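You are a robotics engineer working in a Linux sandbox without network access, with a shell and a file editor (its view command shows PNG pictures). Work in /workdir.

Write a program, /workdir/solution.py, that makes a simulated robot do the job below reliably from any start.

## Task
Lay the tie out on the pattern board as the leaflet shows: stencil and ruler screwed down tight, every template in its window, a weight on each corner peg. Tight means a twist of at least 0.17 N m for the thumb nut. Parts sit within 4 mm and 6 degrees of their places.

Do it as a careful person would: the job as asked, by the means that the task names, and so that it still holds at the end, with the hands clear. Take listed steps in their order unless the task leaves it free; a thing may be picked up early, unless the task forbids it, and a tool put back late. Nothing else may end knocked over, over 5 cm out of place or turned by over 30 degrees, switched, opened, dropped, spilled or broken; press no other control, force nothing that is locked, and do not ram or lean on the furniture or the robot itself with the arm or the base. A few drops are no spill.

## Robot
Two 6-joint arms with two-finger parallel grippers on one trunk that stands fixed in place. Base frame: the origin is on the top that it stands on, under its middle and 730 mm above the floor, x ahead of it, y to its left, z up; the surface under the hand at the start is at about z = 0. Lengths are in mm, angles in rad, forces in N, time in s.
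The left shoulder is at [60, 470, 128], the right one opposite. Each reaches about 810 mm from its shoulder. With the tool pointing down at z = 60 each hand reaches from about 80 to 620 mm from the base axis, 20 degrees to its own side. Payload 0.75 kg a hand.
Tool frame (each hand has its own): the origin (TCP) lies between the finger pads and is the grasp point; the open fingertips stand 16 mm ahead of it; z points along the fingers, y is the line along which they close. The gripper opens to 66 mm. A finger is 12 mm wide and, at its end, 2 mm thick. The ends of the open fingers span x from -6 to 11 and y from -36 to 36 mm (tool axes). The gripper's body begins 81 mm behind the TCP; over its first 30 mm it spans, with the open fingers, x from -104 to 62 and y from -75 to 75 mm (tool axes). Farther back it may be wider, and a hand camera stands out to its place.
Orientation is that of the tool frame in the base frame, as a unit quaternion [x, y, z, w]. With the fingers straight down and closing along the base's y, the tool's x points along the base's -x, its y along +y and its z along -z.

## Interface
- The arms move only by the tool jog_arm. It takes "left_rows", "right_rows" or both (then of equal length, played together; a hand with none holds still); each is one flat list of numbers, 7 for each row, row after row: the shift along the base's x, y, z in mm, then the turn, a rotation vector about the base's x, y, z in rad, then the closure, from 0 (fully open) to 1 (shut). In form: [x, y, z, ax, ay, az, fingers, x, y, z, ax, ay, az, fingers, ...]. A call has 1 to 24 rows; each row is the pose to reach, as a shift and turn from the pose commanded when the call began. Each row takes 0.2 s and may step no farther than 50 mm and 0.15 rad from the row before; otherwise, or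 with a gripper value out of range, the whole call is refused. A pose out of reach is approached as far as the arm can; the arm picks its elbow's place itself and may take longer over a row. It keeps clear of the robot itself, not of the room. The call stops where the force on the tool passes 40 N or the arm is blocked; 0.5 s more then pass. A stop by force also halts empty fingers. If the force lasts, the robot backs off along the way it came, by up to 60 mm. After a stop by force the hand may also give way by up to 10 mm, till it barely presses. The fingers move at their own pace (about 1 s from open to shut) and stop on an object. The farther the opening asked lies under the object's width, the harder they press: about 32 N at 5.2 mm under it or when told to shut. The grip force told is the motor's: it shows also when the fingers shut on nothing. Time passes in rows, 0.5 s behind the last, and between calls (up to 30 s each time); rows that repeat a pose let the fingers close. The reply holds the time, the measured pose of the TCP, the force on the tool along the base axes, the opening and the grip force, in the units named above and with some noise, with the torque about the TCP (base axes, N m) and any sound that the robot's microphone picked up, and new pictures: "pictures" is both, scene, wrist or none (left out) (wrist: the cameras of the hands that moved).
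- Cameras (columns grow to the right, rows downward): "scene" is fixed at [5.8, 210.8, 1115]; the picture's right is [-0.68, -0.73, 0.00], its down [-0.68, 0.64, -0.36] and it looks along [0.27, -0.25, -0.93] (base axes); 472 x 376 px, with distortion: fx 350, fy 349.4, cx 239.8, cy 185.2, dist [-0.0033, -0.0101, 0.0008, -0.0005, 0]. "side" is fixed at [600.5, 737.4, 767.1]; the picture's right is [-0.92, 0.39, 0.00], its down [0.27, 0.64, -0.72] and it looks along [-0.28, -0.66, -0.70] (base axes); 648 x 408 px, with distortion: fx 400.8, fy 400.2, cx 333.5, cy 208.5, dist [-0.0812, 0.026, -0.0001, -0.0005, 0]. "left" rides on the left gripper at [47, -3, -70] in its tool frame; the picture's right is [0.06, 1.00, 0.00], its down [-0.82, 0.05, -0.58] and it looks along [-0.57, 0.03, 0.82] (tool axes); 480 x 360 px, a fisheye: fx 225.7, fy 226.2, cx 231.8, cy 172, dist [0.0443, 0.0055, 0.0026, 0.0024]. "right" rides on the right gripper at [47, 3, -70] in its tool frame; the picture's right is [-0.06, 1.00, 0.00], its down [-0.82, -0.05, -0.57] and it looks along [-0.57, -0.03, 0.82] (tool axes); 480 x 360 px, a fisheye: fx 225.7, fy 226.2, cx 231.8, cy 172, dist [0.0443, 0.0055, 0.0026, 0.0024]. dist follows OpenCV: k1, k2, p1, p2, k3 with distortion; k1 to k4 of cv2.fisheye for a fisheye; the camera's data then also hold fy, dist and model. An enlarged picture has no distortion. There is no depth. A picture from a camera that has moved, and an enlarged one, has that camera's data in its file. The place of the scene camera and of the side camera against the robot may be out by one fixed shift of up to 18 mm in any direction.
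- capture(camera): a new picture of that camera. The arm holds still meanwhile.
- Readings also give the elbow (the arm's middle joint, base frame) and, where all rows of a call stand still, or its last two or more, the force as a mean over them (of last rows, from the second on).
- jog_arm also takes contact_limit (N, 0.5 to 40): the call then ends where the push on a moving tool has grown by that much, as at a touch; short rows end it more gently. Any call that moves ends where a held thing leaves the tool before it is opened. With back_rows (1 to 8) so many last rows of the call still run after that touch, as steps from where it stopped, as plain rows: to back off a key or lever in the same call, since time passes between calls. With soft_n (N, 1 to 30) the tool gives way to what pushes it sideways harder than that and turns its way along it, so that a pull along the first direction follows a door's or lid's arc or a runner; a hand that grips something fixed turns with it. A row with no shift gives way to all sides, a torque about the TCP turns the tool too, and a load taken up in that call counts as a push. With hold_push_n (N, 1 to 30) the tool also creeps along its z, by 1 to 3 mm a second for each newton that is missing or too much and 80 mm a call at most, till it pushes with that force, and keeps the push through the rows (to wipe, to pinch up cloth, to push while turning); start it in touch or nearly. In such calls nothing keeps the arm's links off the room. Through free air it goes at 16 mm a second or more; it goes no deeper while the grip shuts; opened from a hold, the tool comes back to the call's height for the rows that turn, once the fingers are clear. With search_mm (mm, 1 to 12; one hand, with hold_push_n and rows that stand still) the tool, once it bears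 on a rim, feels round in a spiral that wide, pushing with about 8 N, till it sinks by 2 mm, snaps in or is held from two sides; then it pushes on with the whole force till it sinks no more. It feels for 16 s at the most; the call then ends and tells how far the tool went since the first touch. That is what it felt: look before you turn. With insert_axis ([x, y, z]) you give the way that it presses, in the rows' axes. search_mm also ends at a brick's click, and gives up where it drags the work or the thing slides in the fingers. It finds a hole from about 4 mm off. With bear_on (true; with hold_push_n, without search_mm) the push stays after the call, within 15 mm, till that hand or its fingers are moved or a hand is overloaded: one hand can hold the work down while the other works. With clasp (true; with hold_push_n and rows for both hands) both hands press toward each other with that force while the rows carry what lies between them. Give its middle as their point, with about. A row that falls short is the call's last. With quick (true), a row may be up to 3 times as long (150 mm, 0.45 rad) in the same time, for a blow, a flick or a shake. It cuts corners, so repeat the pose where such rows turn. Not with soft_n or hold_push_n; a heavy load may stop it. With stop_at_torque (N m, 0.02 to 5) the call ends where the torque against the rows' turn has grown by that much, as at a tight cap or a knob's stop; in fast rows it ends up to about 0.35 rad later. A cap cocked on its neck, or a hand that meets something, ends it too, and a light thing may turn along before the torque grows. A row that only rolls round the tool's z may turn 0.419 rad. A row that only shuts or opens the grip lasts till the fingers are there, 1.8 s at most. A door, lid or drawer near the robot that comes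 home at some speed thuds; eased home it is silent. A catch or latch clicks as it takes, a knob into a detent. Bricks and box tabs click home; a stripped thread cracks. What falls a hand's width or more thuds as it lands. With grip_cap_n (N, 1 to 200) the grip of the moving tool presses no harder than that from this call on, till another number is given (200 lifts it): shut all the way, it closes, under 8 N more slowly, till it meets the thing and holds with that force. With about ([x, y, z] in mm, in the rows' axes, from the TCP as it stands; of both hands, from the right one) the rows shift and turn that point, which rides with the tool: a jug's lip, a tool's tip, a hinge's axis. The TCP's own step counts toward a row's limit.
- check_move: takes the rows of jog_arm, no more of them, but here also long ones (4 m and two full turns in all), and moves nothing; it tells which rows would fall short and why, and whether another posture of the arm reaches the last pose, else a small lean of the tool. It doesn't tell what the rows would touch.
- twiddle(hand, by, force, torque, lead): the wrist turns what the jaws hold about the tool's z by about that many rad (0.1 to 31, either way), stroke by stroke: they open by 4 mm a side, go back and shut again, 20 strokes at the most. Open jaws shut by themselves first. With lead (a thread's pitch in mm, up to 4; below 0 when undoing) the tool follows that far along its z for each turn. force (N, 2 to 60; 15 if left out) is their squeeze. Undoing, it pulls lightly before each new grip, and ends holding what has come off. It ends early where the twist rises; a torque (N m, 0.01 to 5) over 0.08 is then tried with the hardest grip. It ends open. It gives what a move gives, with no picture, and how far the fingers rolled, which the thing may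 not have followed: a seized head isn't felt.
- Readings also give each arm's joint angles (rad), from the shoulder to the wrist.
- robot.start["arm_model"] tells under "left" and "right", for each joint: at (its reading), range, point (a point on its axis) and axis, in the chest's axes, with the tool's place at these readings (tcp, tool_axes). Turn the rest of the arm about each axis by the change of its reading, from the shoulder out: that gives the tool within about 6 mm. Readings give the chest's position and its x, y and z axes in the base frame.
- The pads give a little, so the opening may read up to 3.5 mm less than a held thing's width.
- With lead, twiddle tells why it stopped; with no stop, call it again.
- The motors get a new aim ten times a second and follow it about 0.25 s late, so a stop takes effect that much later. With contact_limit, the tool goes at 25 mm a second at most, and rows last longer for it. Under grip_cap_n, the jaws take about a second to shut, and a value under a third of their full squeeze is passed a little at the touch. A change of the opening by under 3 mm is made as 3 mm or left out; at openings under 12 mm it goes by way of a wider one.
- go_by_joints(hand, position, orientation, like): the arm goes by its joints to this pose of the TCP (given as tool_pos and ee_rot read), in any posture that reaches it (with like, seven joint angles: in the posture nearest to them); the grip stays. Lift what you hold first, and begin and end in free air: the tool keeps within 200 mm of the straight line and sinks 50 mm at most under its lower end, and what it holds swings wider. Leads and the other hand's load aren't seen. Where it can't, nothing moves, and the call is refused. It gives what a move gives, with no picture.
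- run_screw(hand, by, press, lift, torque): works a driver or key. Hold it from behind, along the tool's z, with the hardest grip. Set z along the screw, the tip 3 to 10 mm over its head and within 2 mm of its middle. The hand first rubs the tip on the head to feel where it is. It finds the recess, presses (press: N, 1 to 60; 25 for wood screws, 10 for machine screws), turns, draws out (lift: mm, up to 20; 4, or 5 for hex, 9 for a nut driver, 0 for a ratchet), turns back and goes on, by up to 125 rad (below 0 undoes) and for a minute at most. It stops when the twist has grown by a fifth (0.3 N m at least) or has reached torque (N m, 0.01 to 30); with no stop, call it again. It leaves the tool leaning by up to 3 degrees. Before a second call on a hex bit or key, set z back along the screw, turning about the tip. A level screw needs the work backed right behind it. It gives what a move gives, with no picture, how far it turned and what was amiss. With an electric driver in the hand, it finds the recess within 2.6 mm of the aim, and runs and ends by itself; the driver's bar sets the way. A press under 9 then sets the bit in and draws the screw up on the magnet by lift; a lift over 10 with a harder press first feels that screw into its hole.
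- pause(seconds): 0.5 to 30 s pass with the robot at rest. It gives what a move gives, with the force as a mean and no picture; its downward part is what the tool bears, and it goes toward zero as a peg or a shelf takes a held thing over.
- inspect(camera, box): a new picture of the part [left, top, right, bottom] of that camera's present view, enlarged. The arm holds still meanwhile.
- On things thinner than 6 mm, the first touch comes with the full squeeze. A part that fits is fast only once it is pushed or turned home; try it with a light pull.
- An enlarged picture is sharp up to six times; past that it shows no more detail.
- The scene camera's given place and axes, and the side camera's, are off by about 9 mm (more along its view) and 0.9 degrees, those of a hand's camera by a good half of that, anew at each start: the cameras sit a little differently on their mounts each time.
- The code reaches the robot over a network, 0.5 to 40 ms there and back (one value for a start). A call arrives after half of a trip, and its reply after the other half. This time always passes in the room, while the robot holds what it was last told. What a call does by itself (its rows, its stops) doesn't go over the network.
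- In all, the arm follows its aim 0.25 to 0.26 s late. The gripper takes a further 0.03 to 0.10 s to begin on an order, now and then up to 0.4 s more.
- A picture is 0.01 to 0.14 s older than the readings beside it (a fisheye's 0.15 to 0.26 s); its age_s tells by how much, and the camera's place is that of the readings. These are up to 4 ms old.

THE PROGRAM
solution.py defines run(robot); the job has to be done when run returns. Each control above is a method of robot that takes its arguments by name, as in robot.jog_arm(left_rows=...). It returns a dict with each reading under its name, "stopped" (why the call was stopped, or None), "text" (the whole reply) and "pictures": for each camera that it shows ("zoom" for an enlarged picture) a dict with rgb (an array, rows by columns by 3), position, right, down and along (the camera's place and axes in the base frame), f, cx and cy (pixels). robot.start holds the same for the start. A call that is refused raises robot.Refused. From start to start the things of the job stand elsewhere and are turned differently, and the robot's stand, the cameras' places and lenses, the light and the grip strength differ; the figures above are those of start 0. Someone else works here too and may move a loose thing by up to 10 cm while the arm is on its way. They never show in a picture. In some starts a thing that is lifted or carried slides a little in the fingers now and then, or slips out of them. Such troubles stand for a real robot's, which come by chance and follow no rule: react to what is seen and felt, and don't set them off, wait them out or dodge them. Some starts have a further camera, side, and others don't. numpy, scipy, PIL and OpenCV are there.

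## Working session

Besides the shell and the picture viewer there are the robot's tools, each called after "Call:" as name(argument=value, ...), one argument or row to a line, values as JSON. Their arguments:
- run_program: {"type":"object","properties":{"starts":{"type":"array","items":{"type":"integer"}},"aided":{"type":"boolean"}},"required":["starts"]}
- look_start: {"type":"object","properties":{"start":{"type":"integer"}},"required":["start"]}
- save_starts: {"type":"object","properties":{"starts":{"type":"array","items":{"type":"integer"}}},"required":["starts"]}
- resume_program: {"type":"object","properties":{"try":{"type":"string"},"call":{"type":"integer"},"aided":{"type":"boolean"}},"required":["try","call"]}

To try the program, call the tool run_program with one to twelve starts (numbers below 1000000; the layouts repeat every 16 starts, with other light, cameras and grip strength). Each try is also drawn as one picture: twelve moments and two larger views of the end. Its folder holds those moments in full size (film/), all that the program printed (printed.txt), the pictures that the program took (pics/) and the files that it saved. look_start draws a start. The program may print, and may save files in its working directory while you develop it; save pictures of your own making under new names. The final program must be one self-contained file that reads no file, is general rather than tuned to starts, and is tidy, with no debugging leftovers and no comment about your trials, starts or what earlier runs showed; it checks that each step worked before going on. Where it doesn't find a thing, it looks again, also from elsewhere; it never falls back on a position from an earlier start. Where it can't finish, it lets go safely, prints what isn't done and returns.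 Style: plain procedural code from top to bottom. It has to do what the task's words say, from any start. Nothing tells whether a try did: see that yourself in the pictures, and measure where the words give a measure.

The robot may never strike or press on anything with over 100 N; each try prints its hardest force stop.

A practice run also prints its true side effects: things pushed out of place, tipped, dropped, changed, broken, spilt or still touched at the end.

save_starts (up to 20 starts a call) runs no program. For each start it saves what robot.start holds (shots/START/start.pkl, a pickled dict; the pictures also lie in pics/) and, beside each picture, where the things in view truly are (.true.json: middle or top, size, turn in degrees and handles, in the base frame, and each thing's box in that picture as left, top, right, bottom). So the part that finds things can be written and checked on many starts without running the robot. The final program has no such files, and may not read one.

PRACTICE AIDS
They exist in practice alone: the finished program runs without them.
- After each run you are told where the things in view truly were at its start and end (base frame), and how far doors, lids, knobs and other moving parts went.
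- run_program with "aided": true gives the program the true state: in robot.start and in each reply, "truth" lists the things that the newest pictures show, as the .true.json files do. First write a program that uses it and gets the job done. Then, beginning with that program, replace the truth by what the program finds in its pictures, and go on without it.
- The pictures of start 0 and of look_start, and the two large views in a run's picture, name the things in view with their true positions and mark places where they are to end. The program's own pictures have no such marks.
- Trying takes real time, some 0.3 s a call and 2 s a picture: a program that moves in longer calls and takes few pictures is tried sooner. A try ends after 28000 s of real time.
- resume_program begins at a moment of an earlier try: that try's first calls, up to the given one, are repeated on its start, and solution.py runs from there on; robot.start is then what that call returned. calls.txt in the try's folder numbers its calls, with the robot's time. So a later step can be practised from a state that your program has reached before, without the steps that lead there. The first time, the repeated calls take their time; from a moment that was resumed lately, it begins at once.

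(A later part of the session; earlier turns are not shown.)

```bash
cd /workdir && cat dev/p3_find.py
```

```text
# ---------------------------------------------------------------- finding parts

def body(*solids, holes=()):
    return [(corners, 1) for corners in solids] + [(corners, 0) for corners in holes]


# Each kind of part as convex bodies and holes, its tint, and the area that it covers from above.
BODIES = {colour: body(raised(window - centroid(window), 0, 8), raised(rectangle(7, 5), 8, HANDLE_TOP))
          for colour, window in WINDOWS.items()}
BODIES.update(board=body(raised(rectangle(110, 190), 0)), ruler=body(raised(rectangle(22.5, 120), 0, RULER_THICK)),
              stencil=body(raised(rectangle(88, 120), 0, STENCIL_THICK), holes=[raised(w, 3) for w in WINDOWS.values()]),
              nut=body(NUT_HEAD, NUT_COLLAR), weight=body(raised(circle(25), 0, WEIGHT_THICK), holes=[raised(circle(9), 4)]))
TINT_OF = {'board': 'pale', 'stencil': 'green', 'nut': 'brass'}
AREA_OF = {kind: sum((2 * full - 1) * ConvexHull(corners[:, :2]).volume for corners, full in pieces[:None if kind == 'stencil' else 1])
           for kind, pieces in BODIES.items()}
RADIUS_OF = {kind: norm(pieces[0][0][:, :2], axis=1).max() for kind, pieces in BODIES.items()}
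ROUND = ('nut', 'weight')
TABLE = ((10, -620), (570, 620))


def disc(radius):
    return cv2.getStructuringElement(cv2.MORPH_ELLIPSE, (2 * max(1, int(round(radius))) + 1,) * 2)


def rings(rgb, seen, cell):
    """Marks where a level map has edges that run round like a weight's rim and hole."""
    down, right = np.gradient(cv2.GaussianBlur(np.log(rgb[..., 1] + 20), (0, 0), 1.2 / cell))
    slope = (down + 1j * right) / cell
    way = seen * slope ** 2 / (np.abs(slope) ** 2 + 0.012 ** 2)
    steps = np.arange(-int(28 / cell), int(28 / cell) + 1) * cell
    out = steps[:, None] + 1j * steps + 1e-6
    band = np.exp(-(np.abs(out) - 25) ** 2 / 3) + np.exp(-(np.abs(out) - 9) ** 2 / 3)
    kernel = band / band.sum() * (out / np.abs(out)) ** 2
    score = sum(cv2.filter2D(part(way), -1, part(kernel)) for part in (np.real, np.imag))
    peaks = ((score > 0.45) & (score == cv2.dilate(score, disc(12 / cell)))).astype(np.uint8)
    return cv2.dilate(peaks, disc(25 / cell)) * 1.0 - cv2.dilate(peaks, disc(9 / cell))


def from_above(view, kind, middle, reach, cell):
    """A level map round a point: up to 1 where the picture has the part's tint, down to -1 where not, 0 where unseen."""
    steps = np.arange(-int(reach / cell), int(reach / cell) + 1) * cell
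    places = np.stack(np.meshgrid(middle[0] + steps, middle[1] + steps, middle[2], indexing='ij'), -1)[:, :, 0]
    points = carried(inv(view['eye']), places)
    pixels = project(view, points)
    seen = inside(view, pixels, 2) & (points[..., 2] > 0) & (unit(view['eye'][:3, 3] - places)[..., 2] > 0.6)
    for blocker in view['blockers']:
        seen[seen] = ~crossed(blocker, np.zeros(3), points[seen])
    rgb = sampled(view['image'], pixels)
    if kind == 'weight':
        like = rings(rgb, seen, cell)
    elif kind == 'ruler':
        green = np.log((rgb[..., 1] + 8) ** 2 / (rgb[..., 0] + 8) / (rgb[..., 2] + 8))
        stripe = (cv2.morphologyEx(green, cv2.MORPH_TOPHAT, disc(5 / cell)) > 0.13) & seen & (green > 0.16) & (rgb[..., 1] > rgb[..., 0])
        like = cv2.erode(cv2.dilate(stripe.astype(np.uint8), disc(16 / cell)), disc(9 / cell)) * 1.0
    else:
        like = likeness(rgb, TINT_OF.get(kind, kind))
    return ((2 * like - 1) * seen).astype(np.float32), places


def patches(view, kind, middle, reach):
    """The places round a point where the picture has a patch of the part's tint and about its size, nearest first."""
    like, places = from_above(view, kind, middle, reach, 2.0)
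    mask = (like > 0) & np.all((places[..., :2] > TABLE[0]) & (places[..., :2] < TABLE[1]), -1)
    mask = cv2.morphologyEx(mask.astype(np.uint8), cv2.MORPH_CLOSE, np.ones((3, 3)))
    mask = cv2.morphologyEx(mask, cv2.MORPH_OPEN, disc(2))
    _, _, stats, centres = cv2.connectedComponentsWithStats(mask)
    found = [places[0, 0] + [2 * row, 2 * column, 0] for (column, row), area in zip(centres[1:], stats[1:, 4])
             if min(0.35 * AREA_OF[kind], 4000) < 4 * area < 2.2 * AREA_OF[kind]]
    return sorted(found, key=lambda place: norm(place - middle))


def stances(kind, tilts):
    """The ways in which a part may lie at these tilts."""
    yaws = [0] if kind in ROUND else np.radians(np.arange(0, 360, 12 if kind in WINDOWS else 4))
    ways = np.radians(np.arange(0, 360, 15 if kind in ROUND else 45))
    return [turn(turn(EZ * way) @ EX * np.radians(tilt)) @ turn(EZ * yaw)
            for tilt in tilts for way in (ways if tilt % 180 else [0]) for yaw in yaws]


def likely_poses(view, kind, place, tilts):
    """The poses in which the part's silhouette covers the patch at this place best."""
    eye, size = view['eye'][:3, 3], RADIUS_OF[kind] + 12
    cell = size / 36
    like, places = from_above(view, kind, place, 44 * cell + 0.6 * size, cell)
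    scored = []
    for axes in stances(kind, tilts):
        pose = frame(place - axes @ EZ * 5 * (kind != 'board'), axes)
        mask = np.zeros((89, 89), np.uint8)
        for corners, full in BODIES[kind]:
            rays = carried(pose, corners) - eye
            cells = ((eye + rays * (place[2] - eye[2]) / rays[:, 2:] - place)[:, 1::-1] / cell + 44) * 8
            cv2.fillConvexPoly(mask, cv2.convexHull(cells.astype(np.int32)), full, shift=3)
        kernel = 2.0 * mask - cv2.dilate(mask, np.ones((9, 9)))
        _, score, _, (column, row) = cv2.minMaxLoc(cv2.matchTemplate(like, kernel.astype(np.float32), cv2.TM_CCORR))
        scored.append((score / np.abs(kernel).sum() + score * cell ** 2 / AREA_OF[kind],
                       frame(places[row + 44, column + 44] - place) @ pose))
    kept = []
    for _, pose in sorted(scored, key=lambda entry: -entry[0])[:40]:
        if all(norm(turn_of(pose @ inv(other))) > 0.45 for other in kept):
            kept.append(pose)
    return kept


def measured(view, kind, pose, shift, degrees, slack):
    """Fits a part that may be off by so much along and about the base's axes; its outline by the slack, in mm."""
    back = inv(view['eye'])
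    reach = int(np.clip(slack * view['f'] / norm((back @ pose)[:3, 3]), 4, 40))
    shape = SHAPES['fallen nut' if kind == 'nut' and tilt_of(pose) > 0.3 else kind]
    found = fit(view, shape, back @ pose, doubt(back @ frame(pose[:3, 3]), shift, degrees), reach)
    return dict(found, pose=view['eye'] @ found['pose'])


def lowest(kind, pose):
    return min(carried(pose, corners)[:, 2].min() for corners, full in BODIES[kind])


def recognise(view, kind, place):
    """The best fit of a part to the patch at this place, lying flat or tilted on what may be under it."""
    groups = [([0], 2)] + ([([50], 2), ([90], 2), ([135, 180], 2)] if kind == 'nut' else [([14, 30], 5)] * (kind in WINDOWS))
    fits = []
    for tilts, count in groups:
        for pose in likely_poses(view, kind, place, tilts)[:count]:
            ray = pose[:3, 3] - view['eye'][:3, 3]
            for level in (place[2] - 14, place[2] - 5):
                lying = frame(ray * (level + 5 * (kind in ('ruler', 'weight')) - lowest(kind, pose)) / ray[2]) @ pose
                tilt = 12 if tilts[0] else 1 if kind in ROUND else 3
                found = measured(view, kind, lying, (4, 4, 0.7 if kind == 'nut' and tilts[0] else 5), (tilt, tilt, 8), 3 + RADIUS_OF[kind] / 20)
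                fits.append(dict(found, merit=found['merit'] * (1.0 if tilts[0] else 1.08)))
    return max(fits, key=lambda found: found['merit'])
```

```bash
cd /workdir && cat dev/p4_handle.py
```

```text
# ---------------------------------------------------------------- the job and the search for its parts

def new_job(robot):
    def part(kind, x, y, z):
        return SimpleNamespace(kind=kind, goal=flat(x, y, z), pose=None, done=False, on_rest=True)

    parts = [part('stencil', 0, 0, 0), part('ruler', STUDS[0][0], 0, STENCIL_THICK)]
    parts += [part('nut', *at, STENCIL_THICK + RULER_THICK) for at in STUDS]
    parts += [part(colour, *centroid(WINDOWS[colour]), 0) for colour in ('blue', 'red', 'orange', 'purple', 'yellow', 'teal', 'pink')]
    parts += [part('weight', *at, 0) for at in PEGS]
    return SimpleNamespace(robot=robot, arms=[new_arm(robot, hand) for hand in ('left', 'right')], parts=parts, board=None,
                           errors=np.zeros(30), spread=np.diag(np.r_[BOARD_DOUBT, ARM_DOUBT, ARM_DOUBT] ** 2), sightings=[])


def find_board(job):
    picture = job.robot.capture(camera='scene')['pictures']['scene']
    view = dict(prepared(picture, white_of(picture['rgb'])), eye=read_pose(picture))
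    fits = [measured(view, 'board', pose, 15, (1, 1, 5), 15) for place in patches(view, 'board', np.array([400, 0, BOARD_TOP]), 400)
            for pose in likely_poses(view, 'board', place, [0])[:2]]
    pose = max(fits, key=lambda found: found['merit'])['pose']
    job.board = job.first_board = flat(*pose[:2, 3], BOARD_TOP, yaw_of(pose))


def spot(job, arm, view, kind):
    """Looks closely at each patch of a part's tint that isn't a known part. Gives the poses of those that are one."""
    known = [part.pose[:3, 3] for part in job.parts if part.kind == kind and part.pose is not None]
    poses = []
    for place in patches(view, kind, np.r_[view['eye'][:2, 3], 14.0], 330):
        if all(norm((place - other)[:2]) > 20 for other in known):
            close = view if RADIUS_OF[kind] > 100 else look(arm, place, RADIUS_OF[kind] + 20)
            found = recognise(close, kind, place)
            if found['share'] > 0.6 and found['count'] > 45 and found['merit'] > 0.3:
                poses.append(found['pose'])
                known.append(found['pose'][:3, 3])
    return poses


def survey(job, arms):
    for arm in arms:
        for x in (300, 440, 140):
            move(arm, pointing(x, arm.side * 250, 230, 0))
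            set_fingers(arm, WIDEST)
            view = look(arm)
            for kind in sorted({part.kind for part in job.parts if part.pose is None}):
                for part, pose in zip([p for p in job.parts if p.kind == kind and p.pose is None], spot(job, arm, view, kind)):
                    part.pose = pose
        rest(arm)


# ---------------------------------------------------------------- handling

HAND = np.array([(x, y, z) for x in (-104, -20, 62) for y in (-75, 0, 75) for z in (-81, -111, -170)] + [(70, 0, -60)], float)


def room(job, arm, pose):
    """How far the hand and what it holds stay from the arm's foot, the trunk and the leaflet behind the board."""
    points = carried(pose, HAND)
    gap = points[:, 2].min() - 25
    if arm.held:
        points = np.vstack([points, carried(pose @ arm.hold, BODIES[arm.held.kind][0][0])])
    x, y, z = carried(inv(job.board), points).T
    return min(gap, norm((points - arm.shoulder)[:, :2], axis=1).min() - 85, norm(points[:, :2], axis=1).min() - 55,
               np.maximum(140 + 0.5 * z - x, np.abs(y) - 220).min())


def strain(job, arm, pose):
    """How awkward a pose is for an arm; infinite where it can't be taken."""
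    gap = room(job, arm, pose)
    angles = posture(arm, pose) if gap > 0 else None
    if angles is None:
        return np.inf
    stretch = norm(carried(pose, WRIST) - arm.shoulder)
    return max(0, (stretch - 555) / 30) ** 2 + max(0, 1 - gap / 30) + (angles[5] / 2.4) ** 4 + (tilt_of(pose @ DOWN) / 0.35) ** 2


def grips(kind):
    """The poses of the tool in the part's axes in which the part can be held, each with the width between the pads."""
    def grip(x, y, tips, yaw, lean=0.0):
        return pointing(x, y, tips + 5, yaw) @ frame(axes=turn(EY * lean)) @ frame((-PAD_X, 0, 5 - TIP - 4 * abs(lean)))

    quarters, leans = np.arange(4) * np.pi / 2, (0, 0.2, -0.2, 0.38, -0.38)
    if kind in WINDOWS:
        return [(grip(0, 0, 10.5, yaw, lean), width) for yaw, width in zip(quarters, (10, 14) * 2) for lean in leans]
    if kind == 'stencil':
        return [(grip(*STENCIL_HANDLE, 8, yaw, lean), width) for yaw, width in zip(quarters, (32, 12) * 2) for lean in leans]
    if kind == 'ruler':
        return [(grip(0, 0, -2, yaw), 45) for yaw in quarters[1::2]]
    if kind == 'nut':
        return [(grip(0, 0, 3, yaw) @ frame(EX * 2.5), 24.7) for yaw in np.arange(12) * np.pi / 6]
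    return [(grip(0, 0, -2, yaw), 50) for yaw in np.arange(12) * np.pi / 6]


def above(pose, height):
    return frame(EZ * height) @ pose


def travel(job, arm, pose):
    """Goes to a pose over the top of everything on the table, by a way that leaves room."""
    def lifted(pose):
        low = lowest(arm.held.kind, pose @ arm.hold) if arm.held else pose[2, 3] - TIP - 10
        return above(pose, max(0, 64 - low))

    def tightest(stops):
        return min(room(job, arm, chain(arm, angles + arm.offsets)[0]) for angles in route(arm, stops, 30))

    if norm((pose - arm.pose)[:2, 3]) > 12 or miss(arm, pose)[2] > 10:
        if lifted(arm.pose)[2, 3] > arm.pose[2, 3] + 4:
            move(arm, lifted(arm.pose), 15)
        end = lifted(pose)
        if tightest(end) < 0:
            hub = (330, arm.side * 250, max(arm.pose[2, 3], end[2, 3]))
            move(arm, frame(hub, arm.pose[:3, :3]))
            move(arm, frame(hub, end[:3, :3]))
        move(arm, end)
    if miss(arm, pose)[1] > 4:
        move(arm, pose, 15)


def measure_hold(arm, shift, degrees):
    """Sees where the held part is in the hand."""
    view, pose = look(arm), arm.pose @ arm.hold
    found = measured(view, arm.held.kind, pose, shift, degrees, 2 * shift)
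    if found['share'] < 0.7:
        seen = inv(view['eye']) @ pose
        found = search(view, SHAPES[arm.held.kind], seen, doubt(seen, 4, 6))
        found['pose'] = view['eye'] @ found['pose']
    if RADIUS_OF[arm.held.kind] < 100:
        found = measured(look(arm, found['pose'][:3, 3], RADIUS_OF[arm.held.kind] + 5), arm.held.kind, found['pose'], shift, degrees, 1.5)
    hold = inv(arm.pose) @ found['pose']
    d=twist_of(inv(arm.hold)@hold); dbg('hold',found['share'],found['count'],found['merit'],d[:3],np.degrees(d[3:]),arm.opening)
    if found['share'] > 0.55:
        arm.hold = hold
    return found['share'] > 0.55


def pick(job, arm, part, grip, width):
    travel(job, arm, above(part.pose @ grip, 55))
    set_fingers(arm, min(WIDEST, width + 18))
    view = look(arm)
    if RADIUS_OF[part.kind] < 100:
        view = look(arm, part.pose[:3, 3], RADIUS_OF[part.kind] + 15)
    found = recognise(view, part.kind, carried(part.pose, EZ * 5))
    pose = found['pose']
    if part.kind in ROUND + ('ruler',):
        spin = wrapped(yaw_of(part.pose) - yaw_of(pose))
        pose = pose @ flat(0, 0, 0, spin if part.kind in ROUND else np.pi * round(spin / np.pi))
    if tilt_of(pose) < 0.07:
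        pose = flat(*pose[:3, 3], yaw_of(pose))
    dbg('pick',part.kind,found['share'],found['merit'],pose[:3,3],(pose-part.pose)[:3,3],np.degrees(tilt_of(found['pose'])))
    part.pose = pose
    tool = pose @ grip
    if part.kind == 'weight' and not part.on_rest:
        tool = above(tool, 1)
    settle(arm, tool @ frame(-EZ * 20), (2, 3, 2, 2.5), 4)
    move(arm, tool, 7, contact_limit=6)
    ok=settle(arm, tool, (1.5, 1.2, 1.5, 1.5), 6)
    dbg('at grip',ok,miss(arm,tool))
    reply = set_fingers(arm, 0)
    dbg('closed',arm.opening,reply[arm.hand+'_grasp_force'],miss(arm,tool))
    arm.held, arm.hold = part, inv(grip)
    move(arm, above(arm.pose, 25), 8)
    return measure_hold(arm, 2, 4)


def alike(kind, pose):
    """The poses in which a part is as good as in this one."""
    return [pose @ flat(0, 0, 0, yaw) for yaw in (np.arange(12) * np.pi / 6 if kind in ROUND else [0])]


def easiest(job, arm, kind, pose, grip):
    """The least strain with which an arm can put a part there in this grip, and the part's pose for it."""
    return min(((strain(job, arm, option @ grip), option) for option in alike(kind, pose)), key=lambda entry: entry[0])


def best_grip(job, arms, kind, pose, goal):
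    options = []
    for arm in arms:
        ending = easiest(job, arm, kind, goal, grips(kind)[0][0])[0] if kind in ROUND else None
        for grip, width in grips(kind):
            cost = strain(job, arm, goal @ grip) if ending is None else ending
            options.append((cost + strain(job, arm, pose @ grip) / 2 if cost < np.inf else cost, arm, grip, width))
    return min(options, key=lambda option: option[0])


def sighted(job, arm, kind='board'):
    """Where the hand's camera sees the board or the stencil on it."""
    view = look(arm)
    hiding = [(part.kind, job.board @ part.goal) for part in job.parts if part.done and part.kind != kind]
    if arm.held:
        hiding.append((arm.held.kind, arm.pose @ arm.hold))
    view['blockers'] += [placed(SHAPES[name], inv(view['eye']) @ pose) for name, pose in hiding]
    found = measured(view, kind, job.board, (0.9, 0.9, 0.6), 0.2, 2.5)
    d=twist_of(inv(job.board)@found['pose']); dbg('sighted',kind,found['share'],found['count'],d[:3],np.degrees(d[3:]))
    return found['pose'] if found['share'] > 0.5 else job.board


def let_go(arm, spare=10):
    part = arm.held
    jog(arm, [arm.angles] * 2)
    part.pose, arm.held = arm.pose @ arm.hold, None
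    set_fingers(arm, min(WIDEST, arm.opening + spare))
    move(arm, arm.pose @ frame(-EZ * 22), 7)


def set_down(job, arm, pose):
    tool = pose @ inv(arm.hold)
    travel(job, arm, above(tool, 12))
    if arm.opening < 4:
        return
    move(arm, above(tool, -2), 4, contact_limit=4)
    dbg('set down',(arm.pose@arm.hold-pose)[:3,3])
    arm.held.on_rest = False
    let_go(arm, 14)


def press(arm, depth, force=5.0):
    """Lowers the tool by the shoulder alone, which disturbs its place least, till it is that deep or bears on something."""
    radius, level = norm((arm.pose[:3, 3] - arm.shoulder)[:2]), arm.pose[2, 3] - depth
    aim = arm.angles + np.eye(6)[1] * play(arm)[1]
    for _ in range(9):
        aim = aim + np.eye(6)[1] * 3 / radius
        reply = jog(arm, [aim])
        TRACE.append((round(arm.pose[2,3]-level-depth,1),reply[arm.hand + '_ft_force'][2]))
        if arm.pose[2, 3] < level:
            return True
        if reply['stopped'] or reply[arm.hand + '_ft_force'][2] > force:
            break
    return False


TRACE=[]
def roll(arm, to, step, **options):
    count = int(abs(to - arm.aim[5]) / step) + 1
    return jog(arm, [np.r_[arm.aim[:5], angle] for angle in np.linspace(arm.aim[5], to, count + 1)[1:]], **options)


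def screw_down(job, arm, part, goal):
    def say(w,r): dbg(w,(arm.pose@arm.hold-goal)[:3,3],np.degrees(tilt_of(arm.pose@DOWN)),arm.angles[5],arm.opening,r[arm.hand+'_wrist_torque'][2],r[arm.hand+'_ft_force'][2],r['stopped'])
    width = arm.opening
    for stroke in range(18):
        r = roll(arm, -2.7, 0.4, stop_at_torque=0.08); say('stroke',r)
        if r['stopped']:
            break
        set_fingers(arm, width + 12)
        r = roll(arm, 2.7, 0.4); say('  back',r)
        look(arm)
        found = measured(look(arm, carried(arm.pose@arm.hold, EZ * 15), 25), 'nut', flat(*goal[:2,3], (arm.pose@arm.hold)[2,3]), (1.5,1.5,3), 1, 3)
        dbg('  nut',found['share'],(found['pose']-goal)[:3,3])
        here = pointing(*found['pose'][:2,3], found['pose'][2,3] + 3 + TIP, yaw_of(arm.pose @ DOWN)) @ frame(-EX*0.5)
        n=len(LOG); settle(arm, here, (1.2, 1.2, 5, 1.5), 4)
        r = set_fingers(arm, 0, grip_cap_n=12); say('  shut %d'%(len(LOG)-n),r)
    for k in range(3):
        set_fingers(arm, width + 12); roll(arm, 1.0, 0.4)
        settle(arm, pointing(*goal[:2,3], goal[2,3] + 3.5 + TIP, yaw_of(arm.pose @ DOWN)), (1.2, 1.2, 5, 1.5), 6)
        r = set_fingers(arm, 0, grip_cap_n=200); say('  shut',r)
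        if k==0:
            r=roll(arm, -1.5, 0.03, stop_at_torque=0.15); say('slow',r)
        if k==1:
            r=roll(arm, -1.5, 0.03, stop_at_torque=0.3); say('slow',r)
        if k==2:
            for j in range(14):
                r=roll(arm, arm.aim[5]-0.015*(1+j//5), 0.03); dbg('   q6',arm.aim[5]*100,arm.angles[5]*100,r[arm.hand+'_wrist_torque'][2],arm.opening,(arm.pose@arm.hold-goal)[:3,3],r.get('sound'))


ENTRY = dict({colour: STENCIL_THICK for colour in WINDOWS}, stencil=STUD_HIGH, ruler=STUD_HIGH - STENCIL_THICK,
             nut=STUD_HIGH - STENCIL_THICK - RULER_THICK, weight=PEG_HIGH)


def insert(job, arm, part):
    entry = ENTRY[part.kind]
    goal = easiest(job, arm, part.kind, job.board @ part.goal, inv(arm.hold))[1]
    if part.kind == 'nut':
        goal = goal @ flat(0, 0, 0, wrapped(2.5 - posture(arm, goal @ inv(arm.hold))[5]))
    travel(job, arm, above(goal @ inv(arm.hold), entry + 14))
    if arm.opening < 4 or not measure_hold(arm, 1, 2):
        return False
    goal = sighted(job, arm, 'stencil' if part.kind in WINDOWS else 'board') @ inv(job.board) @ goal

    def state():
        off = inv(goal) @ arm.pose @ arm.hold
        return np.r_[goal[:3, :3] @ off[:3, 3], np.degrees(turn_of(off))]

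    random = np.random.default_rng(0)
    for attempt in range(10):
        aside = np.r_[random.normal(size=2) * 0.5 * (attempt > 1), 0]
        start = frame(aside) @ above(goal @ inv(arm.hold), entry + 2.5)
        move(arm, start, 6)
        n=len(LOG); settle(arm, start, (0.6, 1.3, 4 if part.kind in ROUND else 0.4, 1.2), 8); s0=state(); n=len(LOG)-n
        TRACE.clear(); press(arm, state()[2] - entry + 3)
        dbg('tap',n,s0,state(),TRACE and str(TRACE).replace('np.float64','').replace('(','').replace('), ',':').replace(')',''))
        if state()[2] < entry - 2.8 or part.kind == 'nut':
            break
        move(arm, above(arm.pose, 4), 6)
        if state()[2] > entry + 0.5 and attempt % 2: measure_hold(arm, 1, 2)
    else:
        return False
    if part.kind == 'nut':
        screw_down(job, arm, part, goal)
    elif entry > 5:
        off = state()
        move(arm, frame([off[0], off[1], -2]) @ goal @ inv(arm.hold), 4)
        dbg('down',state())
    let_go(arm, 6 if part.kind == 'ruler' else 10)
    return True


def verify(job, arm, part):
    move(arm, above(arm.pose, 30))
    view = look(arm)
    if RADIUS_OF[part.kind] < 100:
        view = look(arm, part.pose[:3, 3], RADIUS_OF[part.kind] + 12)
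    view['blockers'] += [placed(SHAPES[p.kind], inv(view['eye']) @ job.board @ p.goal) for p in job.parts if p.done]
    found = measured(view, part.kind, job.board @ part.goal, 2, 3, 3)
    d=inv(job.board@part.goal)@found['pose']; dbg('verify',part.kind,found['share'],found['count'],d[:3,3],np.degrees(turn_of(d)))
    return True


def install(job, part):
    goal = job.board @ part.goal
    for _ in range(4):
        cost, arm, grip, width = best_grip(job, job.arms, part.kind, part.pose, goal)
        relay = None
        if cost > 3.5:
            taker = job.arms[int(part.pose[1, 3] > 0)]
            giver = job.arms[int(part.pose[1, 3] <= 0)]
            spots = [flat(140, 0, 0, yaw) for yaw in np.arange(1 if part.kind in ROUND else 8) * np.pi / 4]
            relay = min(spots, key=lambda spot: best_grip(job, [giver], part.kind, part.pose, spot)[0] + best_grip(job, [taker], part.kind, spot, goal)[0])
            cost, arm, grip, width = best_grip(job, [giver], part.kind, part.pose, relay)
        dbg('INSTALL',part.kind,arm.hand,cost,relay is not None,width,np.degrees(tilt_of(grip@DOWN)))
        for other in job.arms:
            if other is not arm and abs(other.pose[1, 3]) < 400:
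                move(other, above(other.pose, 50)); rest(other)
        TAG[0]='pick '+part.kind
        if pick(job, arm, part, grip, width):
            TAG[0]='place '+part.kind
            if relay is not None:
                set_down(job, arm, easiest(job, arm, part.kind, relay, inv(arm.hold))[1])
                if not arm.held: continue
            elif insert(job, arm, part):
                part.done = verify(job, arm, part)
                return True
        if arm.opening > 4:
            set_down(job, arm, part.pose)
        arm.held = None
    return False
```

```bash
cd /workdir && cat dev/z_log.py dev/e10.py dev/e11.py dev/rp.py dev/mk.sh; ls runs; ls dev
```

```text
# ---- dev harness
import pickle as _pk, traceback as _tb
LOG=[]; TRUTH={}; TAG=['']
class Proxy:
    def __init__(s,robot):
        s._r=robot; s.Refused=robot.Refused; s.start=robot.start; s._rec('start',{},robot.start)
    def _rec(s,name,kw,r):
        q=dict(r); q['pictures']={c:dict(p,rgb=cv2.imencode('.png',p['rgb'],[cv2.IMWRITE_PNG_COMPRESSION,1])[1]) for c,p in (r.get('pictures') or {}).items()} if not type(s._r).__name__=='Replay' else {}
        LOG.append(dict(name=name,kw=kw,r=q,tag=TAG[0]))
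        if r.get('truth'): TRUTH['now']=r['truth']
        if r.get('stopped') and 'as much as was asked' not in r['stopped']: print('  [%d] STOPPED'%(len(LOG)-1),r['stopped'][:150])
        for l in r['text'].split('\n'):
            if name=='jog_arm' and ('reach' in l or 'short' in l or 'sound' in l or 'heard' in l): print('  [%d]'%(len(LOG)-1),l[:200])
    def __getattr__(s,name):
        def f(**kw):
            try: r=getattr(s._r,name)(**kw)
            except s._r.Refused as e:
                LOG.append(dict(name=name,kw=kw,r=None,tag=str(e))); print('REFUSED',name,e); raise
            s._rec(name,kw,r); return r
        return f
def dbg(*a):
    print('[%d]'%(len(LOG)-1),*[np.round(x,2) if isinstance(x,(np.ndarray,float)) else x for x in a])
def checkpoint(name,job):
    rs=[(o,o.robot) for o in job.arms+[job]]
    for o,r in rs: o.robot=None
    _pk.dump((len(LOG)-1+BASE[0],job),open('cp_%s.pkl'%name,'wb')); print('checkpoint',name,len(LOG)-1+BASE[0])
    for o,r in rs: o.robot=r
BASE=[0]
def restore(robot,path):
    import glob
    n,job=_pk.load(open(sorted(glob.glob('/workdir/runs/'+path+'.pkl'))[-1],'rb')); BASE[0]=n; job.robot=robot
    for a in job.arms:
        a.robot=robot; p=a.pose; note(a,robot.start); print('restored',a.hand,np.round(np.abs(p-a.pose).max(),2))
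    return job
VIEWS=[]
_look=look
def look(arm,*a,**k):
    v=_look(arm,*a,**k); VIEWS.append(dict(i=len(LOG)-1,tag=TAG[0],hand=arm.hand,eye=v['eye'],mount=arm.mount,opening=arm.opening,white=arm.white,pose=arm.pose,fits=[])); v['log']=VIEWS[-1]; return v
_fit=fit
def fit(view,shape,pose,*a,**k):
    f=_fit(view,shape,pose,*a,**k)
    if 'log' in view: view['log']['fits'].append(([n for n in SHAPES if SHAPES[n] is shape],pose,f['pose'],f['share'],f['merit'],f['count'])); view['log']['blockers']=[dict(hulls=b['hulls'],plates=[(p[0],None,p[2]) for p in b['plates']]) for b in view['blockers']]
    return f
_run=run
def run(robot):
    np.set_printoptions(suppress=True,precision=2,linewidth=200)
    try: _run(Proxy(robot))
    except Exception: print(_tb.format_exc())
    if not type(robot).__name__=='Replay': _pk.dump(LOG,open('log.pkl','wb')); _pk.dump(VIEWS,open('views.pkl','wb'))

def run(robot):
    job=new_job(robot)
    for a in job.arms: rest(a)
    find_board(job)
    TAG[0]='cal'
    for a in job.arms: dbg(calibrate(job,a),len(job.sightings))
    dbg(job.board[:3,3],np.degrees(yaw_of(job.board)))
    TAG[0]='survey'; survey(job,job.arms)
    dbg([p.kind for p in job.parts if p.pose is None])
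    for k,part in enumerate(job.parts[:4]):
        checkpoint('p%d'%k,job)
        if not install(job,part): break
    checkpoint('end',job)

def run(robot):
    job=restore(robot,'017*/cp_p2')
    dbg([(t['name'],t['centre']) for t in robot.start['truth']][:3])
    install(job,job.parts[2])
    checkpoint('p3',job)
import sys,pickle,time,glob; sys.path.insert(0,'/workdir/dev'); sys.path.insert(0,'/workdir')
from dv import *
def load(run):
    run=sorted(glob.glob('/workdir/runs/'+run+'*'))[0] if not run.startswith('/') else run
    return pickle.load(open(run+'/log.pkl','rb'))
def reply(e):
    r=dict(e['r']); r['pictures']={c:dict(p,rgb=cv2.imdecode(p['rgb'],1)) for c,p in r['pictures'].items()}; return r
def pic(e): return list(reply(e)['pictures'].values())[0]
class End(BaseException): pass
class Replay:
    replay=1
    class Refused(Exception): pass
    def __init__(s,L,stop=None): s.L=L; s.i=0; s.stop=stop or len(L); s.start=reply(L[0])
    def __getattr__(s,name):
        def f(**kw):
            s.i+=1
            if s.i>=min(s.stop+1,len(s.L)) or s.L[s.i]['name']!=name: print('replay ends at',s.i,name); raise End()
            if s.L[s.i]['r'] is None: raise s.Refused(s.L[s.i]['tag'])
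            return reply(s.L[s.i])
        return f
def build(*parts):
    import types; M=types.ModuleType('M'); src=''.join(open('/workdir/dev/'+p+'.py').read() for p in parts)
    open('/tmp/_m.py','w').write(src); exec(compile(src,'/tmp/_m.py','exec'),M.__dict__); return M
def views(run):
    run=sorted(glob.glob('/workdir/runs/'+run+'*'))[0]; return pickle.load(open(run+'/views.pkl','rb'))
def rebuilt(M,L,v,fingers=True):
    from numpy.linalg import inv
    return dict(M.prepared(pic(L[v['i']]),v['white'],[M.placed(M.finger_shape(v['opening']),inv(v['mount']))] if fingers else []),eye=v['eye'])
def sheet(M,run,lo,hi,path='/workdir/v/a1.png',cols=4,size=None,pick=None):
    L=load(run); ims=[];lab=[]
    for v in views(run):
        if (lo<=v['i']<=hi) if pick is None else v['i'] in pick:
            w=rebuilt(M,L,v); best={}
            for f in v['fits']:
                if f[0] and (f[0][0] not in best or f[4]>best[f[0][0]][4]): best[f[0][0]]=f
            ims.append(show(M,w,[(M.SHAPES[k],f[2]) for k,f in best.items()])); lab.append('%d %s'%(v['i'],' '.join('%s %.2f'%(k,f[3]) for k,f in best.items())))
    mont(ims,path,cols,size,lab)
ALL=('p1_vision','p2_arm','p3_find','p4_handle')
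#!/bin/sh
# usage: mk.sh parts... ; builds solution.py with the dev harness
cd /workdir && cat "$@" dev/z_log.py > solution.py && python3 -c "import solution"
002_start2
003_start0
004_start0
005_start3
006_start12
006_start4
006_start8
007_start4
007_start9
008_start0
009_start0
009_start7
010_start0
011_start0
011_start5
012_start13
012_start17
012_start2
012_start7
013_start0
014_start0
015_start0
016_start0
017_start3
018_start3
c1.py
dv.py
e1.py
e10.py
e11.py
e2.py
e3.py
e4.py
e5.py
e6.py
e7.py
e8.py
e9.py
eng0.py
f1.py
g1.py
g2.pkl
g2.py
g3.py
g4.py
g5.py
g6.py
g7.py
k1.py
k2.py
kin.pkl
mk.sh
mont.py
mounts.pkl
p1_vision.py
p2_arm.py
p3_find.py
p4_handle.py
rp.py
s1.py
s2.py
s3.py
s4.py
t0.py
t30.py
t31.py
t32.py
t33.py
t34.py
t35.py
t36.py
x_lib.py
z_log.py
```

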